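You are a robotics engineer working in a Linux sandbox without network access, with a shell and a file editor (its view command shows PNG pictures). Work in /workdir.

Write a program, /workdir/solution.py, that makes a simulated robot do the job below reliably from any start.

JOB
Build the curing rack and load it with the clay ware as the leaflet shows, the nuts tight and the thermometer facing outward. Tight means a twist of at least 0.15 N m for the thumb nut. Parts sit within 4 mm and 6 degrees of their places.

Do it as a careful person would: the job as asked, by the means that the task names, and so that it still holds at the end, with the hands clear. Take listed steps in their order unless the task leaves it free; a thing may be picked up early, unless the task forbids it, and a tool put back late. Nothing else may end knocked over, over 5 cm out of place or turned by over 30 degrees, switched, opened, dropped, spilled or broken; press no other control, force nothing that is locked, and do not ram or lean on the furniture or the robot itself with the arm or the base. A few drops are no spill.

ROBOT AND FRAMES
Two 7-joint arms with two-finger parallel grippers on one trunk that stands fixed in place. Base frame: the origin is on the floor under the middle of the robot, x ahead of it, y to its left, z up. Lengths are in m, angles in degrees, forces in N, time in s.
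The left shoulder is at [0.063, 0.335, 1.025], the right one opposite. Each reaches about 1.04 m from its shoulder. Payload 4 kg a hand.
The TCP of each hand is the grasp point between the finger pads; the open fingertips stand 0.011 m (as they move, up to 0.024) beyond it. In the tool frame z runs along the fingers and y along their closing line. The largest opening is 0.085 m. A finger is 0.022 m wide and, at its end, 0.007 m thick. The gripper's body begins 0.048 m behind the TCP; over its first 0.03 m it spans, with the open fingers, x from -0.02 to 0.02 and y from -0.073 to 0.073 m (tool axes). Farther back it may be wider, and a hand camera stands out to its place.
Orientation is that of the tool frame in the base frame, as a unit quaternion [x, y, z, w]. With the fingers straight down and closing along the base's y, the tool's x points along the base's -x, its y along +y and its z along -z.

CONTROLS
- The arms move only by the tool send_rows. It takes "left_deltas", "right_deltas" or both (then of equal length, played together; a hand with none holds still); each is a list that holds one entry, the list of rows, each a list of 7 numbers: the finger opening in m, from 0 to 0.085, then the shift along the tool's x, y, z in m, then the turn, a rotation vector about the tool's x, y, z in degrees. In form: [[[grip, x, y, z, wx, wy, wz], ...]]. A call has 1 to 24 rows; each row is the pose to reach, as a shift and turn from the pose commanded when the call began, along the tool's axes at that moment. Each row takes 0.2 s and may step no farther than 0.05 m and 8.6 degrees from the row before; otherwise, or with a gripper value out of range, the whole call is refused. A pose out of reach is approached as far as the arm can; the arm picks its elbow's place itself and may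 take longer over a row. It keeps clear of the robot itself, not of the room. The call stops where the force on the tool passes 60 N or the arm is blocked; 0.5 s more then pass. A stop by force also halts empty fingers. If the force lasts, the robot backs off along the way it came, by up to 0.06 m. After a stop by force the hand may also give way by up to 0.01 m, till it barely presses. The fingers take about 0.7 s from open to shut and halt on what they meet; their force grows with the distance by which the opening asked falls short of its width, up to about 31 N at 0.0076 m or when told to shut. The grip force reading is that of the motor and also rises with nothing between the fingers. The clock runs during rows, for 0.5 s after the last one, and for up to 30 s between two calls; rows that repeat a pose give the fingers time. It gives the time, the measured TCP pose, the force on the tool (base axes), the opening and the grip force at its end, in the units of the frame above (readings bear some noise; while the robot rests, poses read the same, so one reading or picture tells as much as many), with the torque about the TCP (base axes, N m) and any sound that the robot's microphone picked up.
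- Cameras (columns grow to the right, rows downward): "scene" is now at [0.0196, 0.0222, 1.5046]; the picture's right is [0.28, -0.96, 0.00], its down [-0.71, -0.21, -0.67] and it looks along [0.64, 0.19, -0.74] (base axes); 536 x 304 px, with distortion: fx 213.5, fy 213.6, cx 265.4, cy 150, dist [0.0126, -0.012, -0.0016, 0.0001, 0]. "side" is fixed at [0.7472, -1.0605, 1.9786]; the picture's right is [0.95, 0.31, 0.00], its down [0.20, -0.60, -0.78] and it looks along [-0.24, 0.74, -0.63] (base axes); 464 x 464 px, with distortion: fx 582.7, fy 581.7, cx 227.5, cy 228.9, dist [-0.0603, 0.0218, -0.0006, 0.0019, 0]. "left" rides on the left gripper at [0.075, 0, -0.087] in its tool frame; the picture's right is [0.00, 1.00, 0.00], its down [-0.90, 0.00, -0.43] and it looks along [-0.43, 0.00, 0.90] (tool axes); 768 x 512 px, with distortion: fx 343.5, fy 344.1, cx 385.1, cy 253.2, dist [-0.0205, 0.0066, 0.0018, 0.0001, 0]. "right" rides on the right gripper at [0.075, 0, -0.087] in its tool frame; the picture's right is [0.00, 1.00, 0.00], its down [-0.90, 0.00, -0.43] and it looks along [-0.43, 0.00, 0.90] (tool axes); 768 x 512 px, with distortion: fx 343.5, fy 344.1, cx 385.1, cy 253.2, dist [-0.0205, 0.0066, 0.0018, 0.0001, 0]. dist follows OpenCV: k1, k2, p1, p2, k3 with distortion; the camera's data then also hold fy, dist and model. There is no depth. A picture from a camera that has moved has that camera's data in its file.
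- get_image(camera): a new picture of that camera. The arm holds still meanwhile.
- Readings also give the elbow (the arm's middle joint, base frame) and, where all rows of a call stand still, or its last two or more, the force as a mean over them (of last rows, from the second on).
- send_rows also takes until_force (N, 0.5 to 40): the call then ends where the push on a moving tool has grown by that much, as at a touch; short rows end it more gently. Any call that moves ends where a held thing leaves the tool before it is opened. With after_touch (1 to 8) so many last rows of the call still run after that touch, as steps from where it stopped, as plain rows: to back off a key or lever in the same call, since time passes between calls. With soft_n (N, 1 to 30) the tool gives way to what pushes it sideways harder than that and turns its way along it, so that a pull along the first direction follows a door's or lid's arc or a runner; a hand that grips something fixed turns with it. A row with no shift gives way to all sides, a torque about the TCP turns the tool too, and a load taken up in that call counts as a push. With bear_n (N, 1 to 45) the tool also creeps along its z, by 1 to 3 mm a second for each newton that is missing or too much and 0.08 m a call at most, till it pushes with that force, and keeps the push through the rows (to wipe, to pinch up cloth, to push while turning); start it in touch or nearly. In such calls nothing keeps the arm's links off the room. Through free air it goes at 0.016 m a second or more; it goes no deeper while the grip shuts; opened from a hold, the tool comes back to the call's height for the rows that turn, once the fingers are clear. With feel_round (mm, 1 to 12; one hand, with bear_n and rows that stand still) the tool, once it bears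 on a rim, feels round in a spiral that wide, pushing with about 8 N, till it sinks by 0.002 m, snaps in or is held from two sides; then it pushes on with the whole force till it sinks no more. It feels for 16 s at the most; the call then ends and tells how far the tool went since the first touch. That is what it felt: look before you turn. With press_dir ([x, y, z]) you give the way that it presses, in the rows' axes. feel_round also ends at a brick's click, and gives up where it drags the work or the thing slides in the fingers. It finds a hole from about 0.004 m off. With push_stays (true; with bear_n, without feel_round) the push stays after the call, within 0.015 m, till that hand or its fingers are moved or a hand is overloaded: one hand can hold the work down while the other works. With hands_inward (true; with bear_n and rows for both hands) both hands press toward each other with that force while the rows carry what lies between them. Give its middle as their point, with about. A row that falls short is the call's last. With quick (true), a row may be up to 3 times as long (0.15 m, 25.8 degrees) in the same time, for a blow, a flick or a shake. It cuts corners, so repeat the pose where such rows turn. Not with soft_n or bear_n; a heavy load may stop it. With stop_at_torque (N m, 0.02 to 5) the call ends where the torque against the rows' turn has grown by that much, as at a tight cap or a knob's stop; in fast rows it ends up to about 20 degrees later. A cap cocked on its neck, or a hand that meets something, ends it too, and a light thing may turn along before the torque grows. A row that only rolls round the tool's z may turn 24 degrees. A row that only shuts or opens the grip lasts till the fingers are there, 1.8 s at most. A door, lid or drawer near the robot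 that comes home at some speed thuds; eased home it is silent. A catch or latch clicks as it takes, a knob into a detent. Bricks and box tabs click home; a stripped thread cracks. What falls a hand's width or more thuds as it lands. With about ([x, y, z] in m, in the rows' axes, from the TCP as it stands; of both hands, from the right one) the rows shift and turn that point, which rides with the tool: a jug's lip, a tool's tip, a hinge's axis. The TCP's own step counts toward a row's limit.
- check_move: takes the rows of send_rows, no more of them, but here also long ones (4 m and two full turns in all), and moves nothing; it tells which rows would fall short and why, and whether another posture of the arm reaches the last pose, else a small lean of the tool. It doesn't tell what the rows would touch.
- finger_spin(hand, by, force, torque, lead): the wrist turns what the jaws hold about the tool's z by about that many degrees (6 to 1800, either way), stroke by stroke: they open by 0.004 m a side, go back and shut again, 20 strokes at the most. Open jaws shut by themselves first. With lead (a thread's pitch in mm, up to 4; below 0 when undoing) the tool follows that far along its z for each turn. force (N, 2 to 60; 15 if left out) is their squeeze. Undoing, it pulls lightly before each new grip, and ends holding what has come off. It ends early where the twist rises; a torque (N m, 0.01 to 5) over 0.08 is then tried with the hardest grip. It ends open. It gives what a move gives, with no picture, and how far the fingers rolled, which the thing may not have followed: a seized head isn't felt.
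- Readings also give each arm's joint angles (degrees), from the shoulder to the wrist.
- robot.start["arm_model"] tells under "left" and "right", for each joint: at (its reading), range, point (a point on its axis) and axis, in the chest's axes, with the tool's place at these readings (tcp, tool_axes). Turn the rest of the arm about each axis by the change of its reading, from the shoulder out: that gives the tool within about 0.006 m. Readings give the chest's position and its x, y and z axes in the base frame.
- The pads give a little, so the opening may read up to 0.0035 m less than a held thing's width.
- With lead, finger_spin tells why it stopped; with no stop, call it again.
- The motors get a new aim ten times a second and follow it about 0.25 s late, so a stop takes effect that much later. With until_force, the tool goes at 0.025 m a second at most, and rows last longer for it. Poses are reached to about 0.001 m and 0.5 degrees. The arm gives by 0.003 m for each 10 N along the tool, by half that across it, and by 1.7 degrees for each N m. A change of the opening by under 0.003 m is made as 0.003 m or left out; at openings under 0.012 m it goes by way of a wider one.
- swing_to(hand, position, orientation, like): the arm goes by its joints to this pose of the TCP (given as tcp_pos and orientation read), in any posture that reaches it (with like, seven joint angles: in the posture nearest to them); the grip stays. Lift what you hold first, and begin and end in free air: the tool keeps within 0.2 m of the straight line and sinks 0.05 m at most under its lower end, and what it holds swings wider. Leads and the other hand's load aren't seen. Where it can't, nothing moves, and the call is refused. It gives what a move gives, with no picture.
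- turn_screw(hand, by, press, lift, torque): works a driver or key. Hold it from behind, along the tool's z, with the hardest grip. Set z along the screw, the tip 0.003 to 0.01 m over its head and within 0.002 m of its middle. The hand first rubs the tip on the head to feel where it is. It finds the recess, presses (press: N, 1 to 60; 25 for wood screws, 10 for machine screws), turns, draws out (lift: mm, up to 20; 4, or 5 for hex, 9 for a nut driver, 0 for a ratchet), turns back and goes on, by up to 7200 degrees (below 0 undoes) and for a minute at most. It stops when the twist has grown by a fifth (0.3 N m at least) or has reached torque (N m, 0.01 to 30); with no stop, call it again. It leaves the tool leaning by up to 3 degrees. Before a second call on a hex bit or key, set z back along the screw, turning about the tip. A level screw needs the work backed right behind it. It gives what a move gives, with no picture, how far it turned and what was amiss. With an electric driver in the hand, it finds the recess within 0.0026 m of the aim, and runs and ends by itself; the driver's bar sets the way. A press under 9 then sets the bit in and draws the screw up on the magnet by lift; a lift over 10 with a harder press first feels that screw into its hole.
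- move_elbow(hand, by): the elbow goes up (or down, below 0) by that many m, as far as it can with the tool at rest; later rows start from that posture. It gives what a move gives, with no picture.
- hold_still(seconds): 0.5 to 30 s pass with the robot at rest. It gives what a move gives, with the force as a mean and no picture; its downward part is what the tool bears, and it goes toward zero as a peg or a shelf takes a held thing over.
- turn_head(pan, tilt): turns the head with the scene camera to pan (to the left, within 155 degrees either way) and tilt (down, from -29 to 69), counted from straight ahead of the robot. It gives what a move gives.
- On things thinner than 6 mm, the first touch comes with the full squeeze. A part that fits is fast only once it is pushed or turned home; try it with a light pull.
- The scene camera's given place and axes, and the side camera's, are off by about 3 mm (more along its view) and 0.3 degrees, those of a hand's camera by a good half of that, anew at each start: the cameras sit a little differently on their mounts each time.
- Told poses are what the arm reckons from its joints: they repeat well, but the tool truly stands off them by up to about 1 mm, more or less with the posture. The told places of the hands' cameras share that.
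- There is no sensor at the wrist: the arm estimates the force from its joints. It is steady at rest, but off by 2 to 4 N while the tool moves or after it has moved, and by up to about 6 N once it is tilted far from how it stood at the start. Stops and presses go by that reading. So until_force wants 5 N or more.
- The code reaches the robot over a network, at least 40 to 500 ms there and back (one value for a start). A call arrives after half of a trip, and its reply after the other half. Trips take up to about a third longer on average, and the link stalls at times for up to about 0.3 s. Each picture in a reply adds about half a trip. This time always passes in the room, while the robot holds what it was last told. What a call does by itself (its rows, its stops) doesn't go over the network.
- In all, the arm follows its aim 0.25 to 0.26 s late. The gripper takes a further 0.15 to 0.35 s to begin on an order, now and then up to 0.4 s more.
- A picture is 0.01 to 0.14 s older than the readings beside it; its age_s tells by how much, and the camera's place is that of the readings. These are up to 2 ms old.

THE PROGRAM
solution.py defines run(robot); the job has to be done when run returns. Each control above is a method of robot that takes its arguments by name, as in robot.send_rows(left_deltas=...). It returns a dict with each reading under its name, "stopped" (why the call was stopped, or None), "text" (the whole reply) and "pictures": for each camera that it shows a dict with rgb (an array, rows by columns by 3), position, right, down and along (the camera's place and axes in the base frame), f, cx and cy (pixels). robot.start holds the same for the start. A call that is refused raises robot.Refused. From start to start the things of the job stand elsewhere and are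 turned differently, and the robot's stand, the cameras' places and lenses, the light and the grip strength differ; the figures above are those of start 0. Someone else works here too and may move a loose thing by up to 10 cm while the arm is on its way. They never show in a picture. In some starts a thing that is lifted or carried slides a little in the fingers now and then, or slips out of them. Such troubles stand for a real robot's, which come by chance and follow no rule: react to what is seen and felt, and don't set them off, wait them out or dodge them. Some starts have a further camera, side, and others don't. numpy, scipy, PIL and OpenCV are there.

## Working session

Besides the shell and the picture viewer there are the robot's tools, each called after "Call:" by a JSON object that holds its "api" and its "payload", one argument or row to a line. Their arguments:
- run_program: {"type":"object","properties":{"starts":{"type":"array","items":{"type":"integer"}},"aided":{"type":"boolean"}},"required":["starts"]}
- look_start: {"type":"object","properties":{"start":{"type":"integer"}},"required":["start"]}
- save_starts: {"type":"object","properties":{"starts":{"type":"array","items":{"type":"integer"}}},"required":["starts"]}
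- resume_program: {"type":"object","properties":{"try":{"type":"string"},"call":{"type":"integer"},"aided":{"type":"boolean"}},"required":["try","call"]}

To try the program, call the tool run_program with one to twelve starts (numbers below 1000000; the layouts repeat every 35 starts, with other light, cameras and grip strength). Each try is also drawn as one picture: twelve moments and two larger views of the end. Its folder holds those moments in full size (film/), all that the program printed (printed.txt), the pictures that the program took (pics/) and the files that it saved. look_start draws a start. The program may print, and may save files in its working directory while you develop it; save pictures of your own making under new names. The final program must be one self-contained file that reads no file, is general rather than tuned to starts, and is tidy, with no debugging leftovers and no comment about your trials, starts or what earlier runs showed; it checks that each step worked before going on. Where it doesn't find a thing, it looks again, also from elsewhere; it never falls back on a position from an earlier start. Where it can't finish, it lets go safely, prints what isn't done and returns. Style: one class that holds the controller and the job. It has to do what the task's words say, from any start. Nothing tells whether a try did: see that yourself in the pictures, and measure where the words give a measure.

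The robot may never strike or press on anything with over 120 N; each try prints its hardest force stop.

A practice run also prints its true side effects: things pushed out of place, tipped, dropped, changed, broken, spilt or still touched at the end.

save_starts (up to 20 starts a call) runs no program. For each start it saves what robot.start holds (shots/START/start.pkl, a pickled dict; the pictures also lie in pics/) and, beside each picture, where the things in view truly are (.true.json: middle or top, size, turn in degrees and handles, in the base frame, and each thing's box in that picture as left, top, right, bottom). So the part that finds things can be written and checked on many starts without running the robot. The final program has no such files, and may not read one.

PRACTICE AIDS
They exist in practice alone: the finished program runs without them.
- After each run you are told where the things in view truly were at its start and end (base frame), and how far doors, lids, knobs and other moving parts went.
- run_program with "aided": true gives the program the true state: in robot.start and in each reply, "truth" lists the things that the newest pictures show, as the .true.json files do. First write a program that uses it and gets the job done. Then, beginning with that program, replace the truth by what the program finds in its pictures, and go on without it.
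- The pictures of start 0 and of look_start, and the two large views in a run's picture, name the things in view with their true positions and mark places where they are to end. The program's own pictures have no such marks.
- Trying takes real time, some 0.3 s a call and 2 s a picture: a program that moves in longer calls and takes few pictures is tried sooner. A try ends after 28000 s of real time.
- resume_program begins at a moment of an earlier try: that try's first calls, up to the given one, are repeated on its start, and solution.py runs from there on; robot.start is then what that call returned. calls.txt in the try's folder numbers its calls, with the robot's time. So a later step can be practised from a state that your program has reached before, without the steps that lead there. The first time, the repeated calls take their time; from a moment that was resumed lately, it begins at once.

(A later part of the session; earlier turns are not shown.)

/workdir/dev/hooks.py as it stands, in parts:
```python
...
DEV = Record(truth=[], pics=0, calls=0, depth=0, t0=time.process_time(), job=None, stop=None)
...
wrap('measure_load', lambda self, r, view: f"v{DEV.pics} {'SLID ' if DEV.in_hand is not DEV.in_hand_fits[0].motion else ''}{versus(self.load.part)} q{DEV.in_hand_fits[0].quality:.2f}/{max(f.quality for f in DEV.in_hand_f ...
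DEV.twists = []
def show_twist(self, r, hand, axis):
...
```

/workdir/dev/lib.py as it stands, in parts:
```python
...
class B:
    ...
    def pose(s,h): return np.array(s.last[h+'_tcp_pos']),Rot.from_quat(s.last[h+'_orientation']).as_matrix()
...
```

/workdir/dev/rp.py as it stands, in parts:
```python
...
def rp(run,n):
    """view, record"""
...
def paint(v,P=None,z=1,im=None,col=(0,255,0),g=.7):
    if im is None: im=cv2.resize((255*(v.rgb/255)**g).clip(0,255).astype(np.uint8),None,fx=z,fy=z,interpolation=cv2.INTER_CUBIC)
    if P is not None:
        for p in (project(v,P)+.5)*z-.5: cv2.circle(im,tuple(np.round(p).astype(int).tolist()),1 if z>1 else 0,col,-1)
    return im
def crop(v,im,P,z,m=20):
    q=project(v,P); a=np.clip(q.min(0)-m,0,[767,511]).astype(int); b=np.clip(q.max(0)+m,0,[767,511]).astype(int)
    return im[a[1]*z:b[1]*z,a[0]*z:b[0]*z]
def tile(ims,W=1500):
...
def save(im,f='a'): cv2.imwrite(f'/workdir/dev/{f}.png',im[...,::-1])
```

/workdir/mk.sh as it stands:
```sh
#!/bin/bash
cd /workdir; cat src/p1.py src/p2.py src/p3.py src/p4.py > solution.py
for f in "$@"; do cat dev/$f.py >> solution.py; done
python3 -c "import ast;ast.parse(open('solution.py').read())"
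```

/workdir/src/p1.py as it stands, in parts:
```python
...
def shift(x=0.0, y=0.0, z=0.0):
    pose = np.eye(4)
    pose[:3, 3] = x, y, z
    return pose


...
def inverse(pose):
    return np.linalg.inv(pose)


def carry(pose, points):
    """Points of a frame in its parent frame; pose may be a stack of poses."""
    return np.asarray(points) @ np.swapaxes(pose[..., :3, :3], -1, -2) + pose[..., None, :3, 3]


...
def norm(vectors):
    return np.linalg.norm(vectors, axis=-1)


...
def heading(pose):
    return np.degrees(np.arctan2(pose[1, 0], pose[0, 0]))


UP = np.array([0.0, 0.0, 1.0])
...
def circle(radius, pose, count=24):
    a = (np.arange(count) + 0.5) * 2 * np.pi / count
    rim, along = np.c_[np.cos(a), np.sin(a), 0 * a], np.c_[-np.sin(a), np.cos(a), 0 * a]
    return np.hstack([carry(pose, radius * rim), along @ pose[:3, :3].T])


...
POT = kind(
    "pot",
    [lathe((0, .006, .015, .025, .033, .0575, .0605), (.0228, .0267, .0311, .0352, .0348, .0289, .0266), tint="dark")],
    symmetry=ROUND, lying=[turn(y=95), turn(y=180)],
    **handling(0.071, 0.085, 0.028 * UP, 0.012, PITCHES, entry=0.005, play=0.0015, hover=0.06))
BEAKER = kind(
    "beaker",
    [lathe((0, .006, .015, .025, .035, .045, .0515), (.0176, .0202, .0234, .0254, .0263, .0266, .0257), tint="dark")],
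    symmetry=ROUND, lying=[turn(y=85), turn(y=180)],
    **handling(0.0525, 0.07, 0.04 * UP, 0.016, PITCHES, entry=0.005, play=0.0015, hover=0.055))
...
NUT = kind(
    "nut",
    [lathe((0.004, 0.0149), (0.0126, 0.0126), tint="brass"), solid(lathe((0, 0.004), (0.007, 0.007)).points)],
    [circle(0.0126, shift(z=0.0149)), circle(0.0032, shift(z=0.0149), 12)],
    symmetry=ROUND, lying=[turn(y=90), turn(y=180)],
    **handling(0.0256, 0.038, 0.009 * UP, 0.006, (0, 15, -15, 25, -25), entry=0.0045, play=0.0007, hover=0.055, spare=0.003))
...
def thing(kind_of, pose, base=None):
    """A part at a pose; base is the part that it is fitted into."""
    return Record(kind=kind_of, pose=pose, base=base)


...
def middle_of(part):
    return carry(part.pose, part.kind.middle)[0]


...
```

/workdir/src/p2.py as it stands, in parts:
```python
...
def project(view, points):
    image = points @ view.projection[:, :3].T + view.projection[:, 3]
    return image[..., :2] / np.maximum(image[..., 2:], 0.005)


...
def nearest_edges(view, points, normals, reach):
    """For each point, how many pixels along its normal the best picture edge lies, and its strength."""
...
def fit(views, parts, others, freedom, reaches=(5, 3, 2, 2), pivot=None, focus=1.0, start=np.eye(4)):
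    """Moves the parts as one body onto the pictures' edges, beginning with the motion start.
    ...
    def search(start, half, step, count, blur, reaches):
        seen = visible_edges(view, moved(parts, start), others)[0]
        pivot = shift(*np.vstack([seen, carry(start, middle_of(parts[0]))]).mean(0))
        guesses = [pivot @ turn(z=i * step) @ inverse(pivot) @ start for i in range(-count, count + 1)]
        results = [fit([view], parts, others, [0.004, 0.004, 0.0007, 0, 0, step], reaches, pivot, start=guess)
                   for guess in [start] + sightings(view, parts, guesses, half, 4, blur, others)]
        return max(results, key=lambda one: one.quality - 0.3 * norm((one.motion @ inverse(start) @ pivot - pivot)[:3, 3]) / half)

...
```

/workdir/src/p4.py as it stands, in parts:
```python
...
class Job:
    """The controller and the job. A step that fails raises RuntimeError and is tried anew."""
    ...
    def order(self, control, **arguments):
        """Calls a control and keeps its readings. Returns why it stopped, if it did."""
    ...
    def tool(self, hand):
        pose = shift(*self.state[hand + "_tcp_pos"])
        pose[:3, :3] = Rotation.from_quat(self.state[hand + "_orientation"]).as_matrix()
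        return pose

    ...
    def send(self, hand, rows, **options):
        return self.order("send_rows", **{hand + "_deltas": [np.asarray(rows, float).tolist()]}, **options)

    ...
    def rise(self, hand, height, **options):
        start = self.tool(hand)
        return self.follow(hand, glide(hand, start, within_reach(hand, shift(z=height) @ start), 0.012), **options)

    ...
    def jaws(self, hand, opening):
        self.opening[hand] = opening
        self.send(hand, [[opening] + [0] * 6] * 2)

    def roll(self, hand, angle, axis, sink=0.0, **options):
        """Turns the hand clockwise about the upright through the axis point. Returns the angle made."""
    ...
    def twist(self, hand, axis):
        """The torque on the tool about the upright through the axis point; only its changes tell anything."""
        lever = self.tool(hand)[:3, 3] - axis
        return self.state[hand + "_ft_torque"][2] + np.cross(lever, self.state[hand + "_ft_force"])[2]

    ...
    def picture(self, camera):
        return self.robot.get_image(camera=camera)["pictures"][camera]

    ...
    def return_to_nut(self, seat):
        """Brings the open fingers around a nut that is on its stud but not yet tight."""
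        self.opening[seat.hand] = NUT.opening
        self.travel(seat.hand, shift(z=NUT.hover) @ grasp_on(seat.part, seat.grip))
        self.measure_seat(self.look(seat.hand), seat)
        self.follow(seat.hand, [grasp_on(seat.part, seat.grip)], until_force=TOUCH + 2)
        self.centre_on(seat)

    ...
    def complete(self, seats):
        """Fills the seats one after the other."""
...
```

View /workdir/dev/a.png

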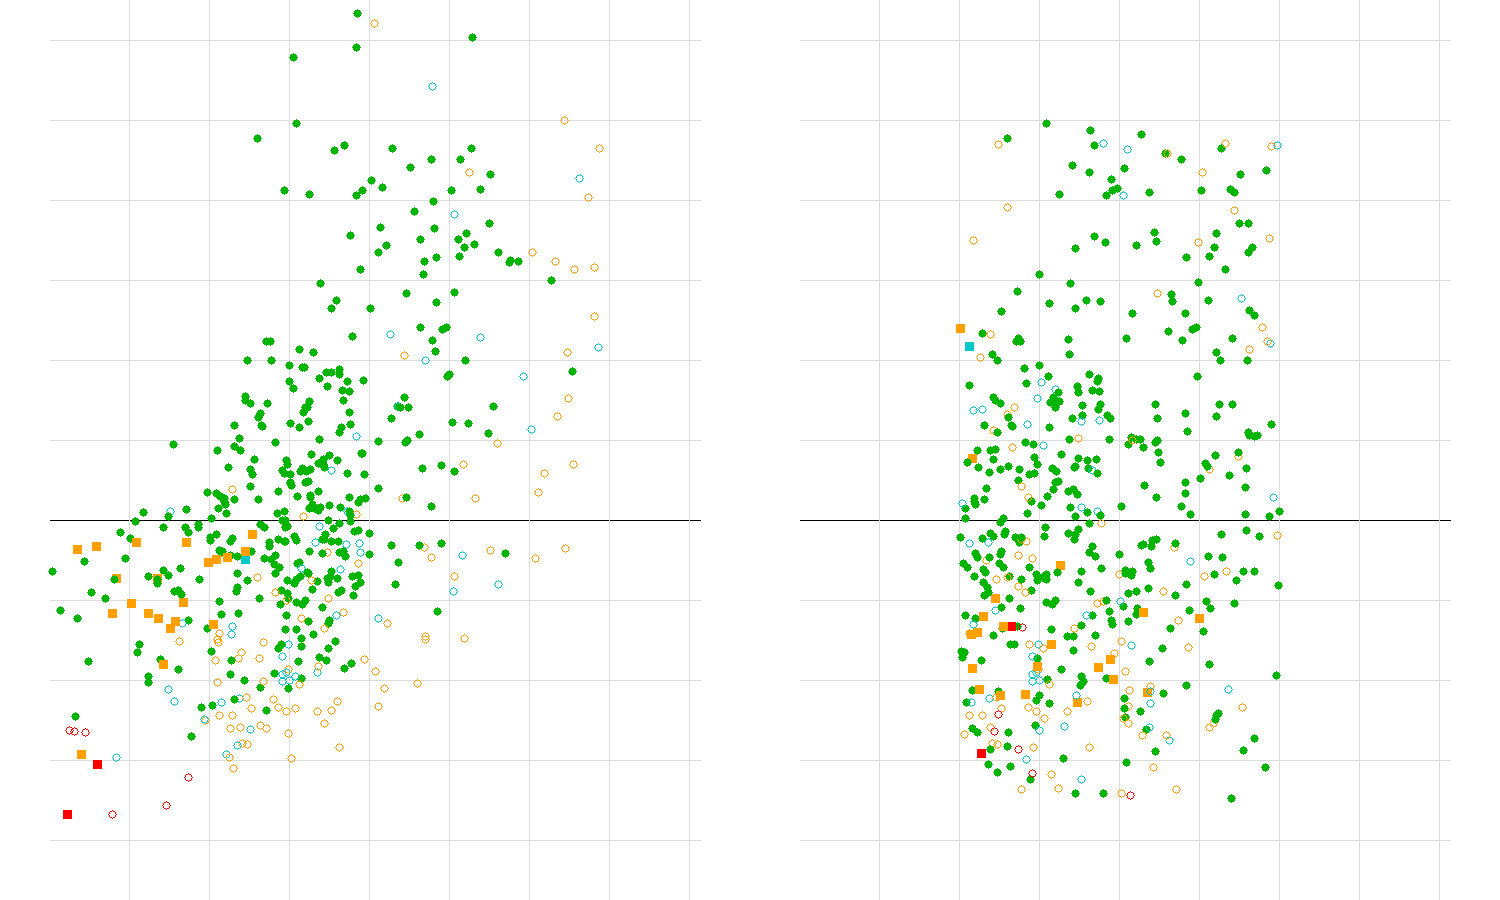

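```bash
cd /workdir; grep -n "SEATED nut" runs/028_start3/log.txt | cut -c1-60; cat > dev/x5.py <<'E'

def build(self):
    seat = [s for s in self.seats if s.kind is NUT and s.done][-1]
    hand = seat.hand; s = self.state
    def yaw():
        self.picture(hand)
        t = min([t for t in DEV.truth if 'nut' in t['name']], key=lambda t: norm(np.subtract(t['centre'], self.tool(hand)[:3, 3])))
        return t['yaw'], t['centre'][2]
    def trial(tag, limit, step, total=60):
        start = self.tool(hand); axis = start[:3, 3]
        self.jaws(hand, 0.0)
        rows = [[0, 0, 0, 0, 0, 0, a] for a in np.arange(step, total + 1, step)]
        r = self.send(hand, rows, stop_at_torque=limit)
        made = -heading(self.tool(hand) @ inverse(start))
        w = self.twist(hand, axis); self.jaws(hand, NUT.opening); w -= self.twist(hand, axis)
        self.roll(hand, -made, axis)
        return f"{'S' if r else '-'}{made:.0f}/{w:.2f}"
    def series(tag):
        print(tag, yaw())
        for limit, step in ((0.15, 5), (0.25, 5), (0.35, 5), (0.25, 12), (0.5, 5)):
            print(tag, limit, step, *[trial(tag, limit, step) for _ in range(4)], yaw())
            self.centre_on(seat)
        for torque in (0.2, 0.3):
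            start = self.tool(hand); t0 = s['clock']
            r = self.order('finger_spin', hand=hand, by=60, force=40, torque=torque, lead=1)
            made = -heading(self.tool(hand) @ inverse(start))
            print(tag, 'spin', torque, r, s.get('fingers rolled'), s.get('strokes'), round(made), round(s['clock'] - t0), yaw())
            self.opening[hand] = NUT.opening; self.jaws(hand, NUT.opening); self.roll(hand, -made, start[:3, 3]); self.centre_on(seat)
    self.return_to_nut(seat)
    series('tight')
    self.rise(hand, NUT.hover)
    seat = [s for s in self.seats if s.kind is NUT and not s.done][0]
    class Enough(Exception): pass
    inner = self.centre_on
    def centre_on(seat):
        inner(seat)
        if seat.top - seat.part.pose[2, 3] > 0.0008: raise Enough
    self.centre_on = centre_on
    try:
        self.complete([seat])
    except Enough:
        pass
    self.centre_on = inner; hand = seat.hand
    series('free')
    self.rise(hand, NUT.hover)
Job.build = build
E
ls runs/028_start3/s0*.pkl | tr '\n' ' '
```

```text
261:  960.7 c493  fill SEATED nut cpu 43
404: 1689.5 c815  fill SEATED nut cpu 49
454: 1898.2 c916  fill SEATED nut cpu 52
513: 2127.3 c1028 fill SEATED nut cpu 55
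runs/028_start3/s0041.pkl runs/028_start3/s0062.pkl runs/028_start3/s0083.pkl runs/028_start3/s0105.pkl runs/028_start3/s0132.pkl runs/028_start3/s0153.pkl runs/028_start3/s0174.pkl runs/028_start3/s0204.pkl runs/028_start3/s0224.pkl runs/028_start3/s0381.pkl runs/028_start3/s0493.pkl runs/028_start3/s0638.pkl runs/028_start3/s0765.pkl runs/028_start3/s0815.pkl runs/028_start3/s0916.pkl 
```

```bash
cd /workdir; ls runs/028_start3/s*.pkl | xargs -n1 basename | tr '\n' ' '; grep -n "SEATED" runs/028_start3/log.txt | cut -c1-50 | tr '\n' ';'; python3 dev/mkres.py 028_start3 s0493 x5
```

```text
s0041.pkl s0062.pkl s0083.pkl s0105.pkl s0132.pkl s0153.pkl s0174.pkl s0204.pkl s0224.pkl s0381.pkl s0493.pkl s0638.pkl s0765.pkl s0815.pkl s0916.pkl s1028.pkl s1047.pkl s1070.pkl s1089.pkl s1129.pkl 18:   91.0 c41   fill SEATED pot cpu 16;35:  127.9 c62   fill SEATED pot cpu 19;52:  165.4 c83   fill SEATED pot cpu 22;66:  206.4 c105  fill SEATED post cpu 24;83:  252.0 c132  fill SEATED post cpu 27;97:  288.1 c153  fill SEATED post cpu 29;111:  324.5 c174  fill SEATED post cpu 31;130:  374.0 c204  fill SEATED deck cpu 36;261:  960.7 c493  fill SEATED nut cpu 43;404: 1689.5 c815  fill SEATED nut cpu 49;454: 1898.2 c916  fill SEATED nut cpu 52;513: 2127.3 c1028 fill SEATED nut cpu 55;528: 2161.6 c1047 fill SEATED beaker cpu 57;547: 2198.1 c1070 fill SEATED beaker cpu 60;562: 2233.7 c1089 fill SEATED beaker cpu 62;582: 2303.3 c1129 fill SEATED thermometer cpu 65;resume at call 493
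```

Call:
{"api": "resume_program", "payload": {
  "try": "028_start3",
  "call": 493,
  "aided": true
}}

```text
start 3: the program ran to its end; ended at 988 s after 16 calls; force stops 0; side effects: none; picture: runs/030_start3/film.png
truly, at the start (base frame, m): blue oven pan middle [0.47, 0.042, 0.929], turned -91.0 degrees; upper deck middle [0.595, 0.342, 0.941], turned 0.0 degrees; square post middle [0.48, 0.467, 0.979], turned -90.0 degrees; square post middle [0.55, 0.467, 0.979], turned -90.0 degrees; square post middle [0.62, 0.467, 0.979], turned -90.0 degrees; square post middle [0.69, 0.467, 0.979], turned -90.0 degrees; little clay pot middle [0.462, -0.215, 0.955], turned -164.0 degrees; clay beaker middle [0.495, -0.342, 0.951], turned -90.0 degrees; little clay pot middle [0.599, -0.248, 0.955], turned -90.0 degrees; clay beaker middle [0.582, -0.347, 0.951], turned 9.0 degrees; little clay pot middle [0.703, -0.248, 0.955], turned -90.0 degrees; clay beaker middle [0.728, -0.336, 0.951], turned 167.0 degrees; oven thermometer middle [0.73, -0.408, 0.958], turned -90.0 degrees; thumb nut middle [0.485, -0.413, 0.932], turned -90.0 degrees; thumb nut middle [0.543, -0.413, 0.932], turned -90.0 degrees; thumb nut middle [0.601, -0.413, 0.932], turned -90.0 degrees
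truly, at the end (base frame, m): blue oven pan middle [0.47, 0.042, 0.929], turned -91.0 degrees; upper deck middle [0.471, 0.04, 1.03], turned -91.0 degrees; square post middle [0.531, -0.091, 0.973], turned -91.0 degrees; square post middle [0.405, -0.089, 0.973], turned 179.0 degrees; square post middle [0.534, 0.173, 0.973], turned -93.0 degrees; square post middle [0.408, 0.175, 0.973], turned -90.0 degrees; little clay pot middle [0.471, 0.126, 0.949], turned -134.0 degrees; clay beaker middle [0.495, -0.342, 0.951], turned -90.0 degrees; little clay pot middle [0.47, 0.042, 0.949], turned -45.0 degrees; clay beaker middle [0.582, -0.347, 0.951], turned 9.0 degrees; little clay pot middle [0.468, -0.041, 0.949], turned -15.0 degrees; clay beaker middle [0.728, -0.336, 0.951], turned 167.0 degrees; oven thermometer middle [0.73, -0.408, 0.958], turned -90.0 degrees; thumb nut middle [0.535, 0.173, 1.024], turned 133.0 degrees; thumb nut middle [0.543, -0.413, 0.932], turned -90.0 degrees; thumb nut middle [0.601, -0.413, 0.932], turned -90.0 degrees
tight (133.0, 1.024)
Traceback (most recent call last):
  File "solution.py", line 1627, in run
    _run(robot)
    ~~~~^^^^^^^
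  File "solution.py", line 1518, in run
    Job(robot).run()
    ~~~~~~~~~~~~~~^^
  File "solution.py", line 1504, in run
    self.build()
    ~~~~~~~~~~^^
  File "solution.py", line 1676, in build
    series('tight')
    ~~~~~~^^^^^^^^^
  File "solution.py", line 1667, in series
    print(tag, limit, step, *[trial(tag, limit, step) for _ in range(4)], yaw())
                              ~~~~~^^^^^^^^^^^^^^^^^^
  File "solution.py", line 1661, in trial
    w = self.twist(hand, axis); self.jaws(hand, NUT.opening); w -= self.twist(hand, axis)
                                                                   ~~~~~~~~~~^^^^^^^^^^^^
  File "solution.py", line 1556, in outer
    text = show(self, r, *a, **k)
  File "solution.py", line 1611, in show_twist
    return f"{DEV.twists[-2] - r:.3f} made {DEV.made:.0f}"
                                            ^^^^^^^^
AttributeError: 'types.SimpleNamespace' object has no attribute 'made'

end 988.1 pics 3 cpu 1
```

```bash
cd /workdir; sed -i 's/^DEV.twists = \[\]/DEV.twists = []; DEV.made = 0/' dev/hooks.py; python3 dev/mkres.py 028_start3 s0493 x5
```

```text
resume at call 493
```

Call:
{"api": "resume_program", "payload": {
  "try": "028_start3",
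  "call": 493,
  "aided": true
}}

```text
start 3: the program ran to its end; ended at 1434 s after 267 calls; force stops 0; side effects: none; picture: runs/031_start3/film.png
truly, at the start (base frame, m): blue oven pan middle [0.47, 0.042, 0.929], turned -91.0 degrees; upper deck middle [0.595, 0.342, 0.941], turned 0.0 degrees; square post middle [0.48, 0.467, 0.979], turned -90.0 degrees; square post middle [0.55, 0.467, 0.979], turned -90.0 degrees; square post middle [0.62, 0.467, 0.979], turned -90.0 degrees; square post middle [0.69, 0.467, 0.979], turned -90.0 degrees; little clay pot middle [0.462, -0.215, 0.955], turned -164.0 degrees; clay beaker middle [0.495, -0.342, 0.951], turned -90.0 degrees; little clay pot middle [0.599, -0.248, 0.955], turned -90.0 degrees; clay beaker middle [0.582, -0.347, 0.951], turned 9.0 degrees; little clay pot middle [0.703, -0.248, 0.955], turned -90.0 degrees; clay beaker middle [0.728, -0.336, 0.951], turned 167.0 degrees; oven thermometer middle [0.73, -0.408, 0.958], turned -90.0 degrees; thumb nut middle [0.485, -0.413, 0.932], turned -90.0 degrees; thumb nut middle [0.543, -0.413, 0.932], turned -90.0 degrees; thumb nut middle [0.601, -0.413, 0.932], turned -90.0 degrees
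truly, at the end (base frame, m): blue oven pan middle [0.47, 0.042, 0.929], turned -91.0 degrees; upper deck middle [0.47, 0.041, 1.03], turned -91.0 degrees; square post middle [0.531, -0.091, 0.973], turned -91.0 degrees; square post middle [0.405, -0.089, 0.973], turned 179.0 degrees; square post middle [0.535, 0.173, 0.973], turned -93.0 degrees; square post middle [0.409, 0.175, 0.973], turned -93.0 degrees; little clay pot middle [0.471, 0.126, 0.949], turned -134.0 degrees; clay beaker middle [0.495, -0.342, 0.951], turned -90.0 degrees; little clay pot middle [0.47, 0.042, 0.949], turned -45.0 degrees; clay beaker middle [0.582, -0.347, 0.951], turned 9.0 degrees; little clay pot middle [0.468, -0.041, 0.949], turned -15.0 degrees; clay beaker middle [0.728, -0.336, 0.951], turned 167.0 degrees; oven thermometer middle [0.73, -0.408, 0.958], turned -90.0 degrees; thumb nut middle [0.535, 0.173, 1.024], turned 131.0 degrees; thumb nut middle [0.409, 0.175, 1.025], turned -25.0 degrees; thumb nut middle [0.601, -0.413, 0.932], turned -90.0 degrees
tight (133.0, 1.024)
tight 0.15 5 S3/-0.26 S3/-0.24 S2/-0.25 S14/-0.03 (133.0, 1.024)
tight 0.25 5 S11/-0.16 S12/-0.19 S16/0.04 S14/-0.09 (133.0, 1.024)
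tight 0.35 5 -60/-0.07 -60/0.17 S13/-0.09 -60/0.13 (132.0, 1.024)
tight 0.25 12 S16/-0.04 S15/-0.01 S15/-0.03 S16/0.04 (133.0, 1.024)
tight 0.5 5 -60/0.06 -60/0.14 -60/0.17 -60/0.27 (130.0, 1.024)
tight spin 0.2 the twist at the wrist rose to the torque asked for 2.0 2 14 13 (131.0, 1.024)
tight spin 0.3 the twist at the wrist rose to the torque asked for 2.0 2 16 13 (130.0, 1.024)
free (-151.0, 1.029)
free 0.15 5 -60/0.01 -60/0.02 -60/-0.03 -60/0.02 (-30.0, 1.028)
free 0.25 5 -60/0.03 -60/-0.00 -60/-0.04 -60/-0.02 (91.0, 1.028)
free 0.35 5 -60/0.02 -60/0.01 -60/0.03 -60/0.01 (-148.0, 1.027)
free 0.25 12 -60/0.01 -60/0.04 -60/0.03 -60/0.00 (-28.0, 1.026)
free 0.5 5 -60/-0.00 -60/-0.03 -60/0.00 -60/0.00 (94.0, 1.026)
free spin 0.2 None 60.0 1 60 7 (34.0, 1.025)
free spin 0.3 None 60.0 1 60 7 (-25.0, 1.025)
end 1434.1 pics 41 cpu 5
```

```bash
cd /workdir; for s in 3 14 20 50; do grep -B3 "SEATED nut" runs/028_start$s/log.txt | grep -o "sunk[0-9.]*" | tr '\n' ' '; echo; done; cd dev; export OMP_NUM_THREADS=1; python3 - <<'E'
from rp import *
ims=[]
for run,n in (('028_start14',173),('028_start14',174),('028_start14',175),('028_start14',176),('028_start14',180),('028_start3',186),('028_start3',189),('028_start3',10),('028_start3',13)):
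    v,d=rp(run,n); im=paint(v,z=2,g=.5)
    c=min([p for p in d.true if p.kind in (BEAKER,POT)],key=lambda p:norm(middle_of(p)-v.tool[:3,3]))
    print(n,c.t['centre'],c.t['tilt'],(carry(inverse(v.tool),c.t['centre'])*1000).round(1))
    ims.append(crop(v,im,middle_of(c)[None],2,125))
save(tile(ims,1650))
E
```

```text
sunk5.4 sunk5.4 sunk5.1 sunk5.3 sunk5.1 sunk5.2 sunk5.4 
sunk5.4 sunk3.4 sunk4.7 sunk5.2 
sunk5.2 sunk5.2 sunk4.4 sunk5.2 sunk5.2 sunk5.4 sunk5.4 
sunk5.5 sunk5.6 sunk5.1 sunk5.1 sunk5.2 sunk5.3 sunk5.0 sunk5.1 
173 [0.548, 0.098, 1.076] 5 [[ 0.2  1.4 10.8]]
174 [0.547, 0.098, 1.059] 5 [[0.5 0.7 9.8]]
175 [0.546, 0.097, 1.046] 9 [[-20.2   1.2  62. ]]
176 [0.546, 0.097, 1.046] 9 [[ -0.9   3.2 103.4]]
180 [0.534, 0.015, 1.066] 0 [[-3.2  1.4 17. ]]
186 [0.471, 0.126, 1.067] 0 [[-6.4  0.9 15.3]]
189 [0.47, 0.125, 1.043] 0 [[ -1.5  -1.1 102.6]]
10 [0.472, 0.128, 0.973] 0 [[-1.6  0.7  1.4]]
13 [0.471, 0.125, 0.949] 0 [[ -2.2  -1.5 107.8]]
```

View /workdir/dev/a.png

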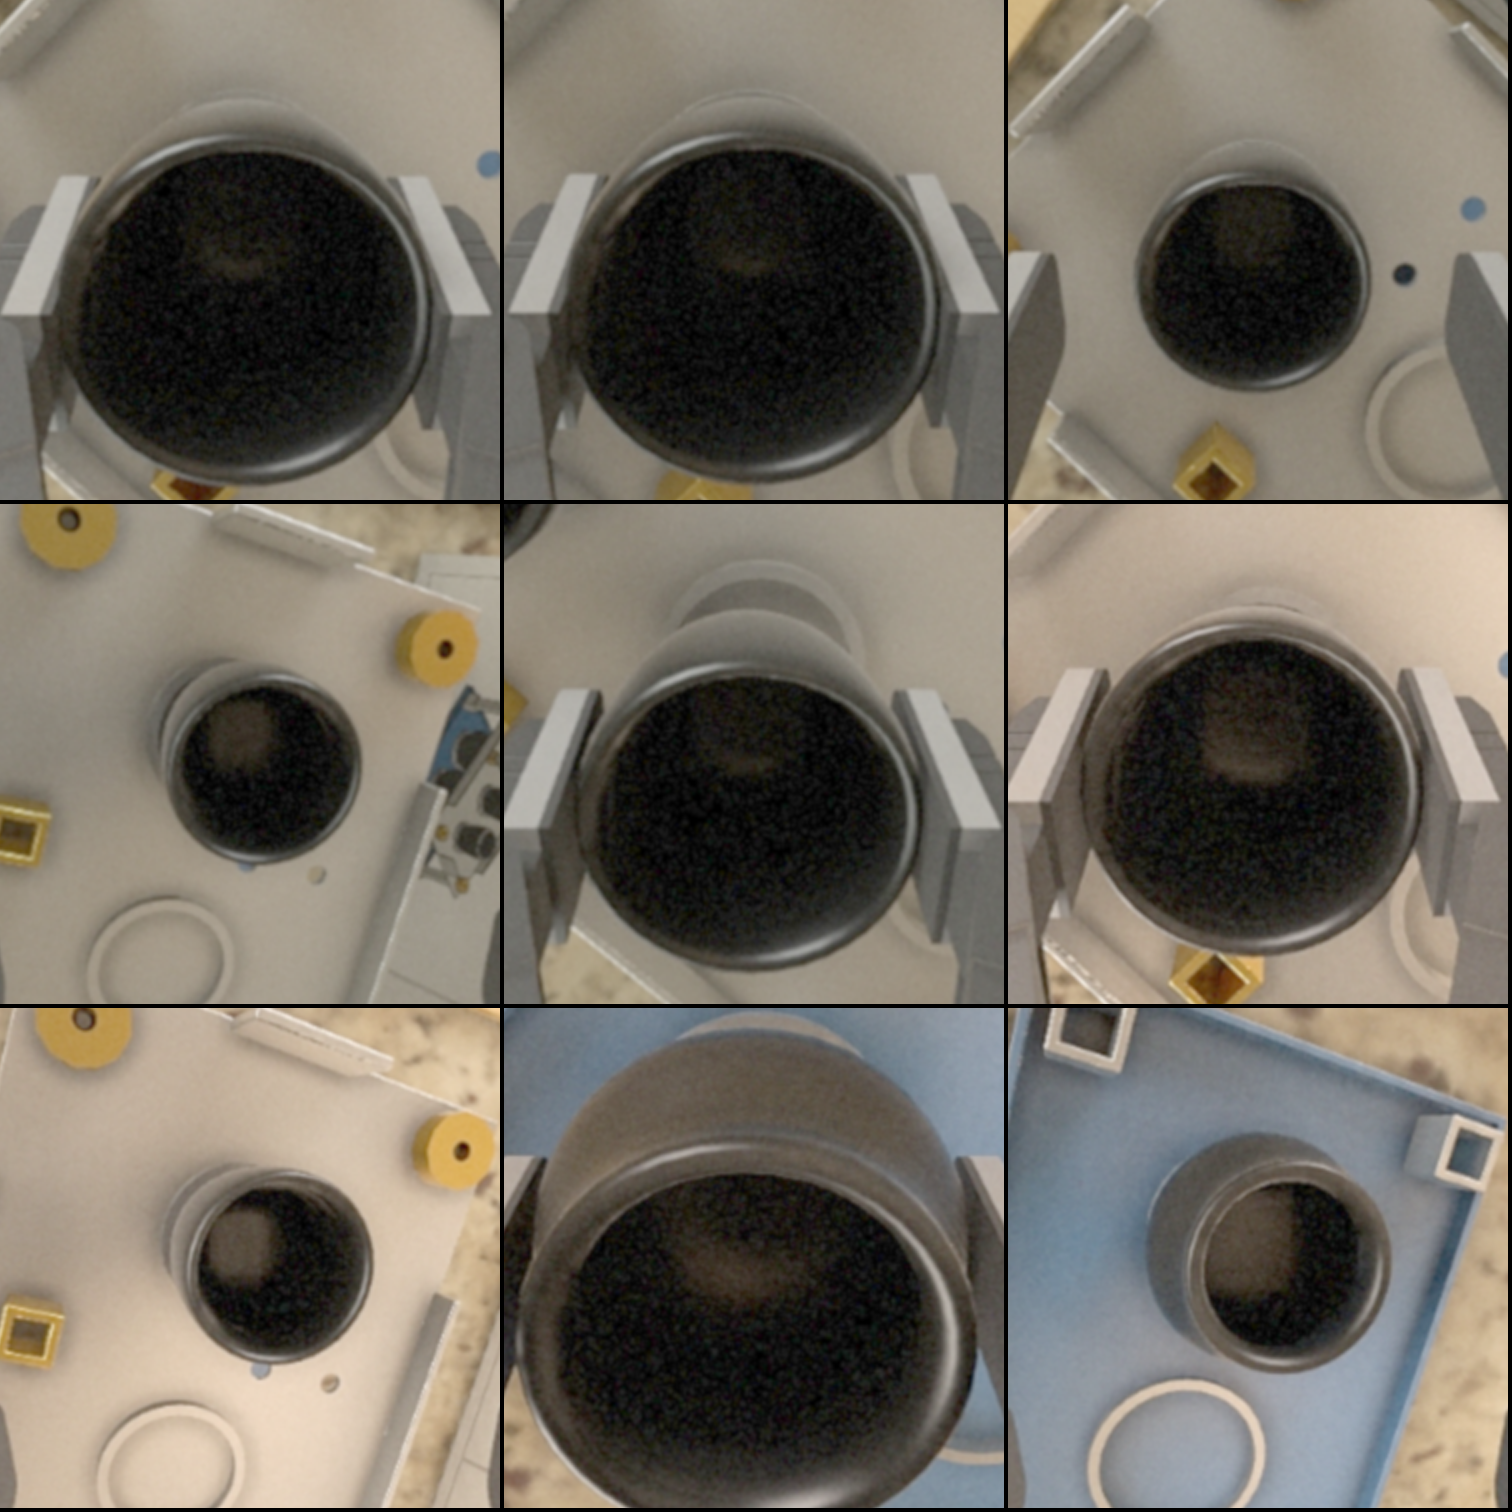

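```bash
cd /workdir/dev; export OMP_NUM_THREADS=1 OPENBLAS_NUM_THREADS=1; cat > q4.py <<'E'
from rp import *
import re
# mouth circle calibration on upright parts
data={POT.name:[],BEAKER.name:[]}
for run in ('028_start3','028_start14','028_start20','028_start50','028_start0','028_start2'):
    for l in open(f'/workdir/runs/{run}/log.txt'):
        m=re.search(r'examine v(\d+)x2 (pot|beaker)\(([-\d.]+),([-\d.]+),([-\d.]+).* T0\]',l)
        if m:
            n=int(m.group(1)); k=POT if m.group(2)=='pot' else BEAKER
            c=np.array([float(m.group(i)) for i in (3,4,5)])
            for j in (n-1,n):
                v,d=rp(run,j); p=thing(k,shift(*(c-k.middle)))
                r=fit([v],[p],[],[.001,.001,.0003,0,0,0],(3,2,2)); p.pose=r.motion@p.pose
                if r.quality>1.5: data[k.name].append((v,p))
for k,r0,z0 in ((POT,.0225,.0595),(BEAKER,.0228,.0505)):
    A=[];B=[];W=[];S=[]
    r,z=r0,z0
    for it in range(4):
        A=[];B=[];S=[];N=[]
        for v,p in data[k.name]:
            e=circle(r,p.pose@shift(z=z),36); P=e[:,:3]; px=project(v,P); al=project(v,P+1e-4*e[:,3:])-px; al/=norm(al)[:,None]; nr=np.c_[al[:,1],-al[:,0]]
            off,st=nearest_edges(v,P,nr,5 if it<2 else 3)
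            rad=(P-carry(p.pose,[0,0,z]))/r
            a=np.stack([((project(v,P+1e-5*w)-px)*nr).sum(1)/1e-5 for w in (rad,UP)],1)
            ok=st>2; A.append(a[ok]);B.append(off[ok]);S.append(st); w=v.eye-P; w[:,2]=0; N.append(((rad*w).sum(1)/norm(w))[ok])
        A=np.vstack(A);B=np.concatenate(B);N=np.concatenate(N)
        x=least_squares(lambda x:A@x-B,[0,0],loss='cauchy',f_scale=.7,x_scale=1e-3).x; r+=x[0]; z+=x[1]
        res=B-A@x
    print(k.name,len(data[k.name]),round(r,5),round(z,5),'found',round(len(B)/36/len(data[k.name]),2),'strength',np.median(np.concatenate(S)).round(1),'mad',np.median(abs(res)).round(2),[(round(np.median(res[(N>a)&(N<a+.5)]),2),round(np.median(abs(res[(N>a)&(N<a+.5)])),2)) for a in (-1,-.5,0,.5)])
E
python3 q4.py
```

```text
pot 88 0.0248 0.05797 found 0.91 strength 10.4 mad 0.95 [(np.float64(0.13), np.float64(0.97)), (np.float64(-0.33), np.float64(0.88)), (np.float64(0.32), np.float64(1.32)), (np.float64(0.38), np.float64(0.77))]
beaker 58 0.0238 0.05042 found 0.94 strength 11.1 mad 0.49 [(np.float64(0.15), np.float64(0.41)), (np.float64(-0.2), np.float64(1.16)), (np.float64(-0.27), np.float64(0.78)), (np.float64(0.17), np.float64(0.4))]
```

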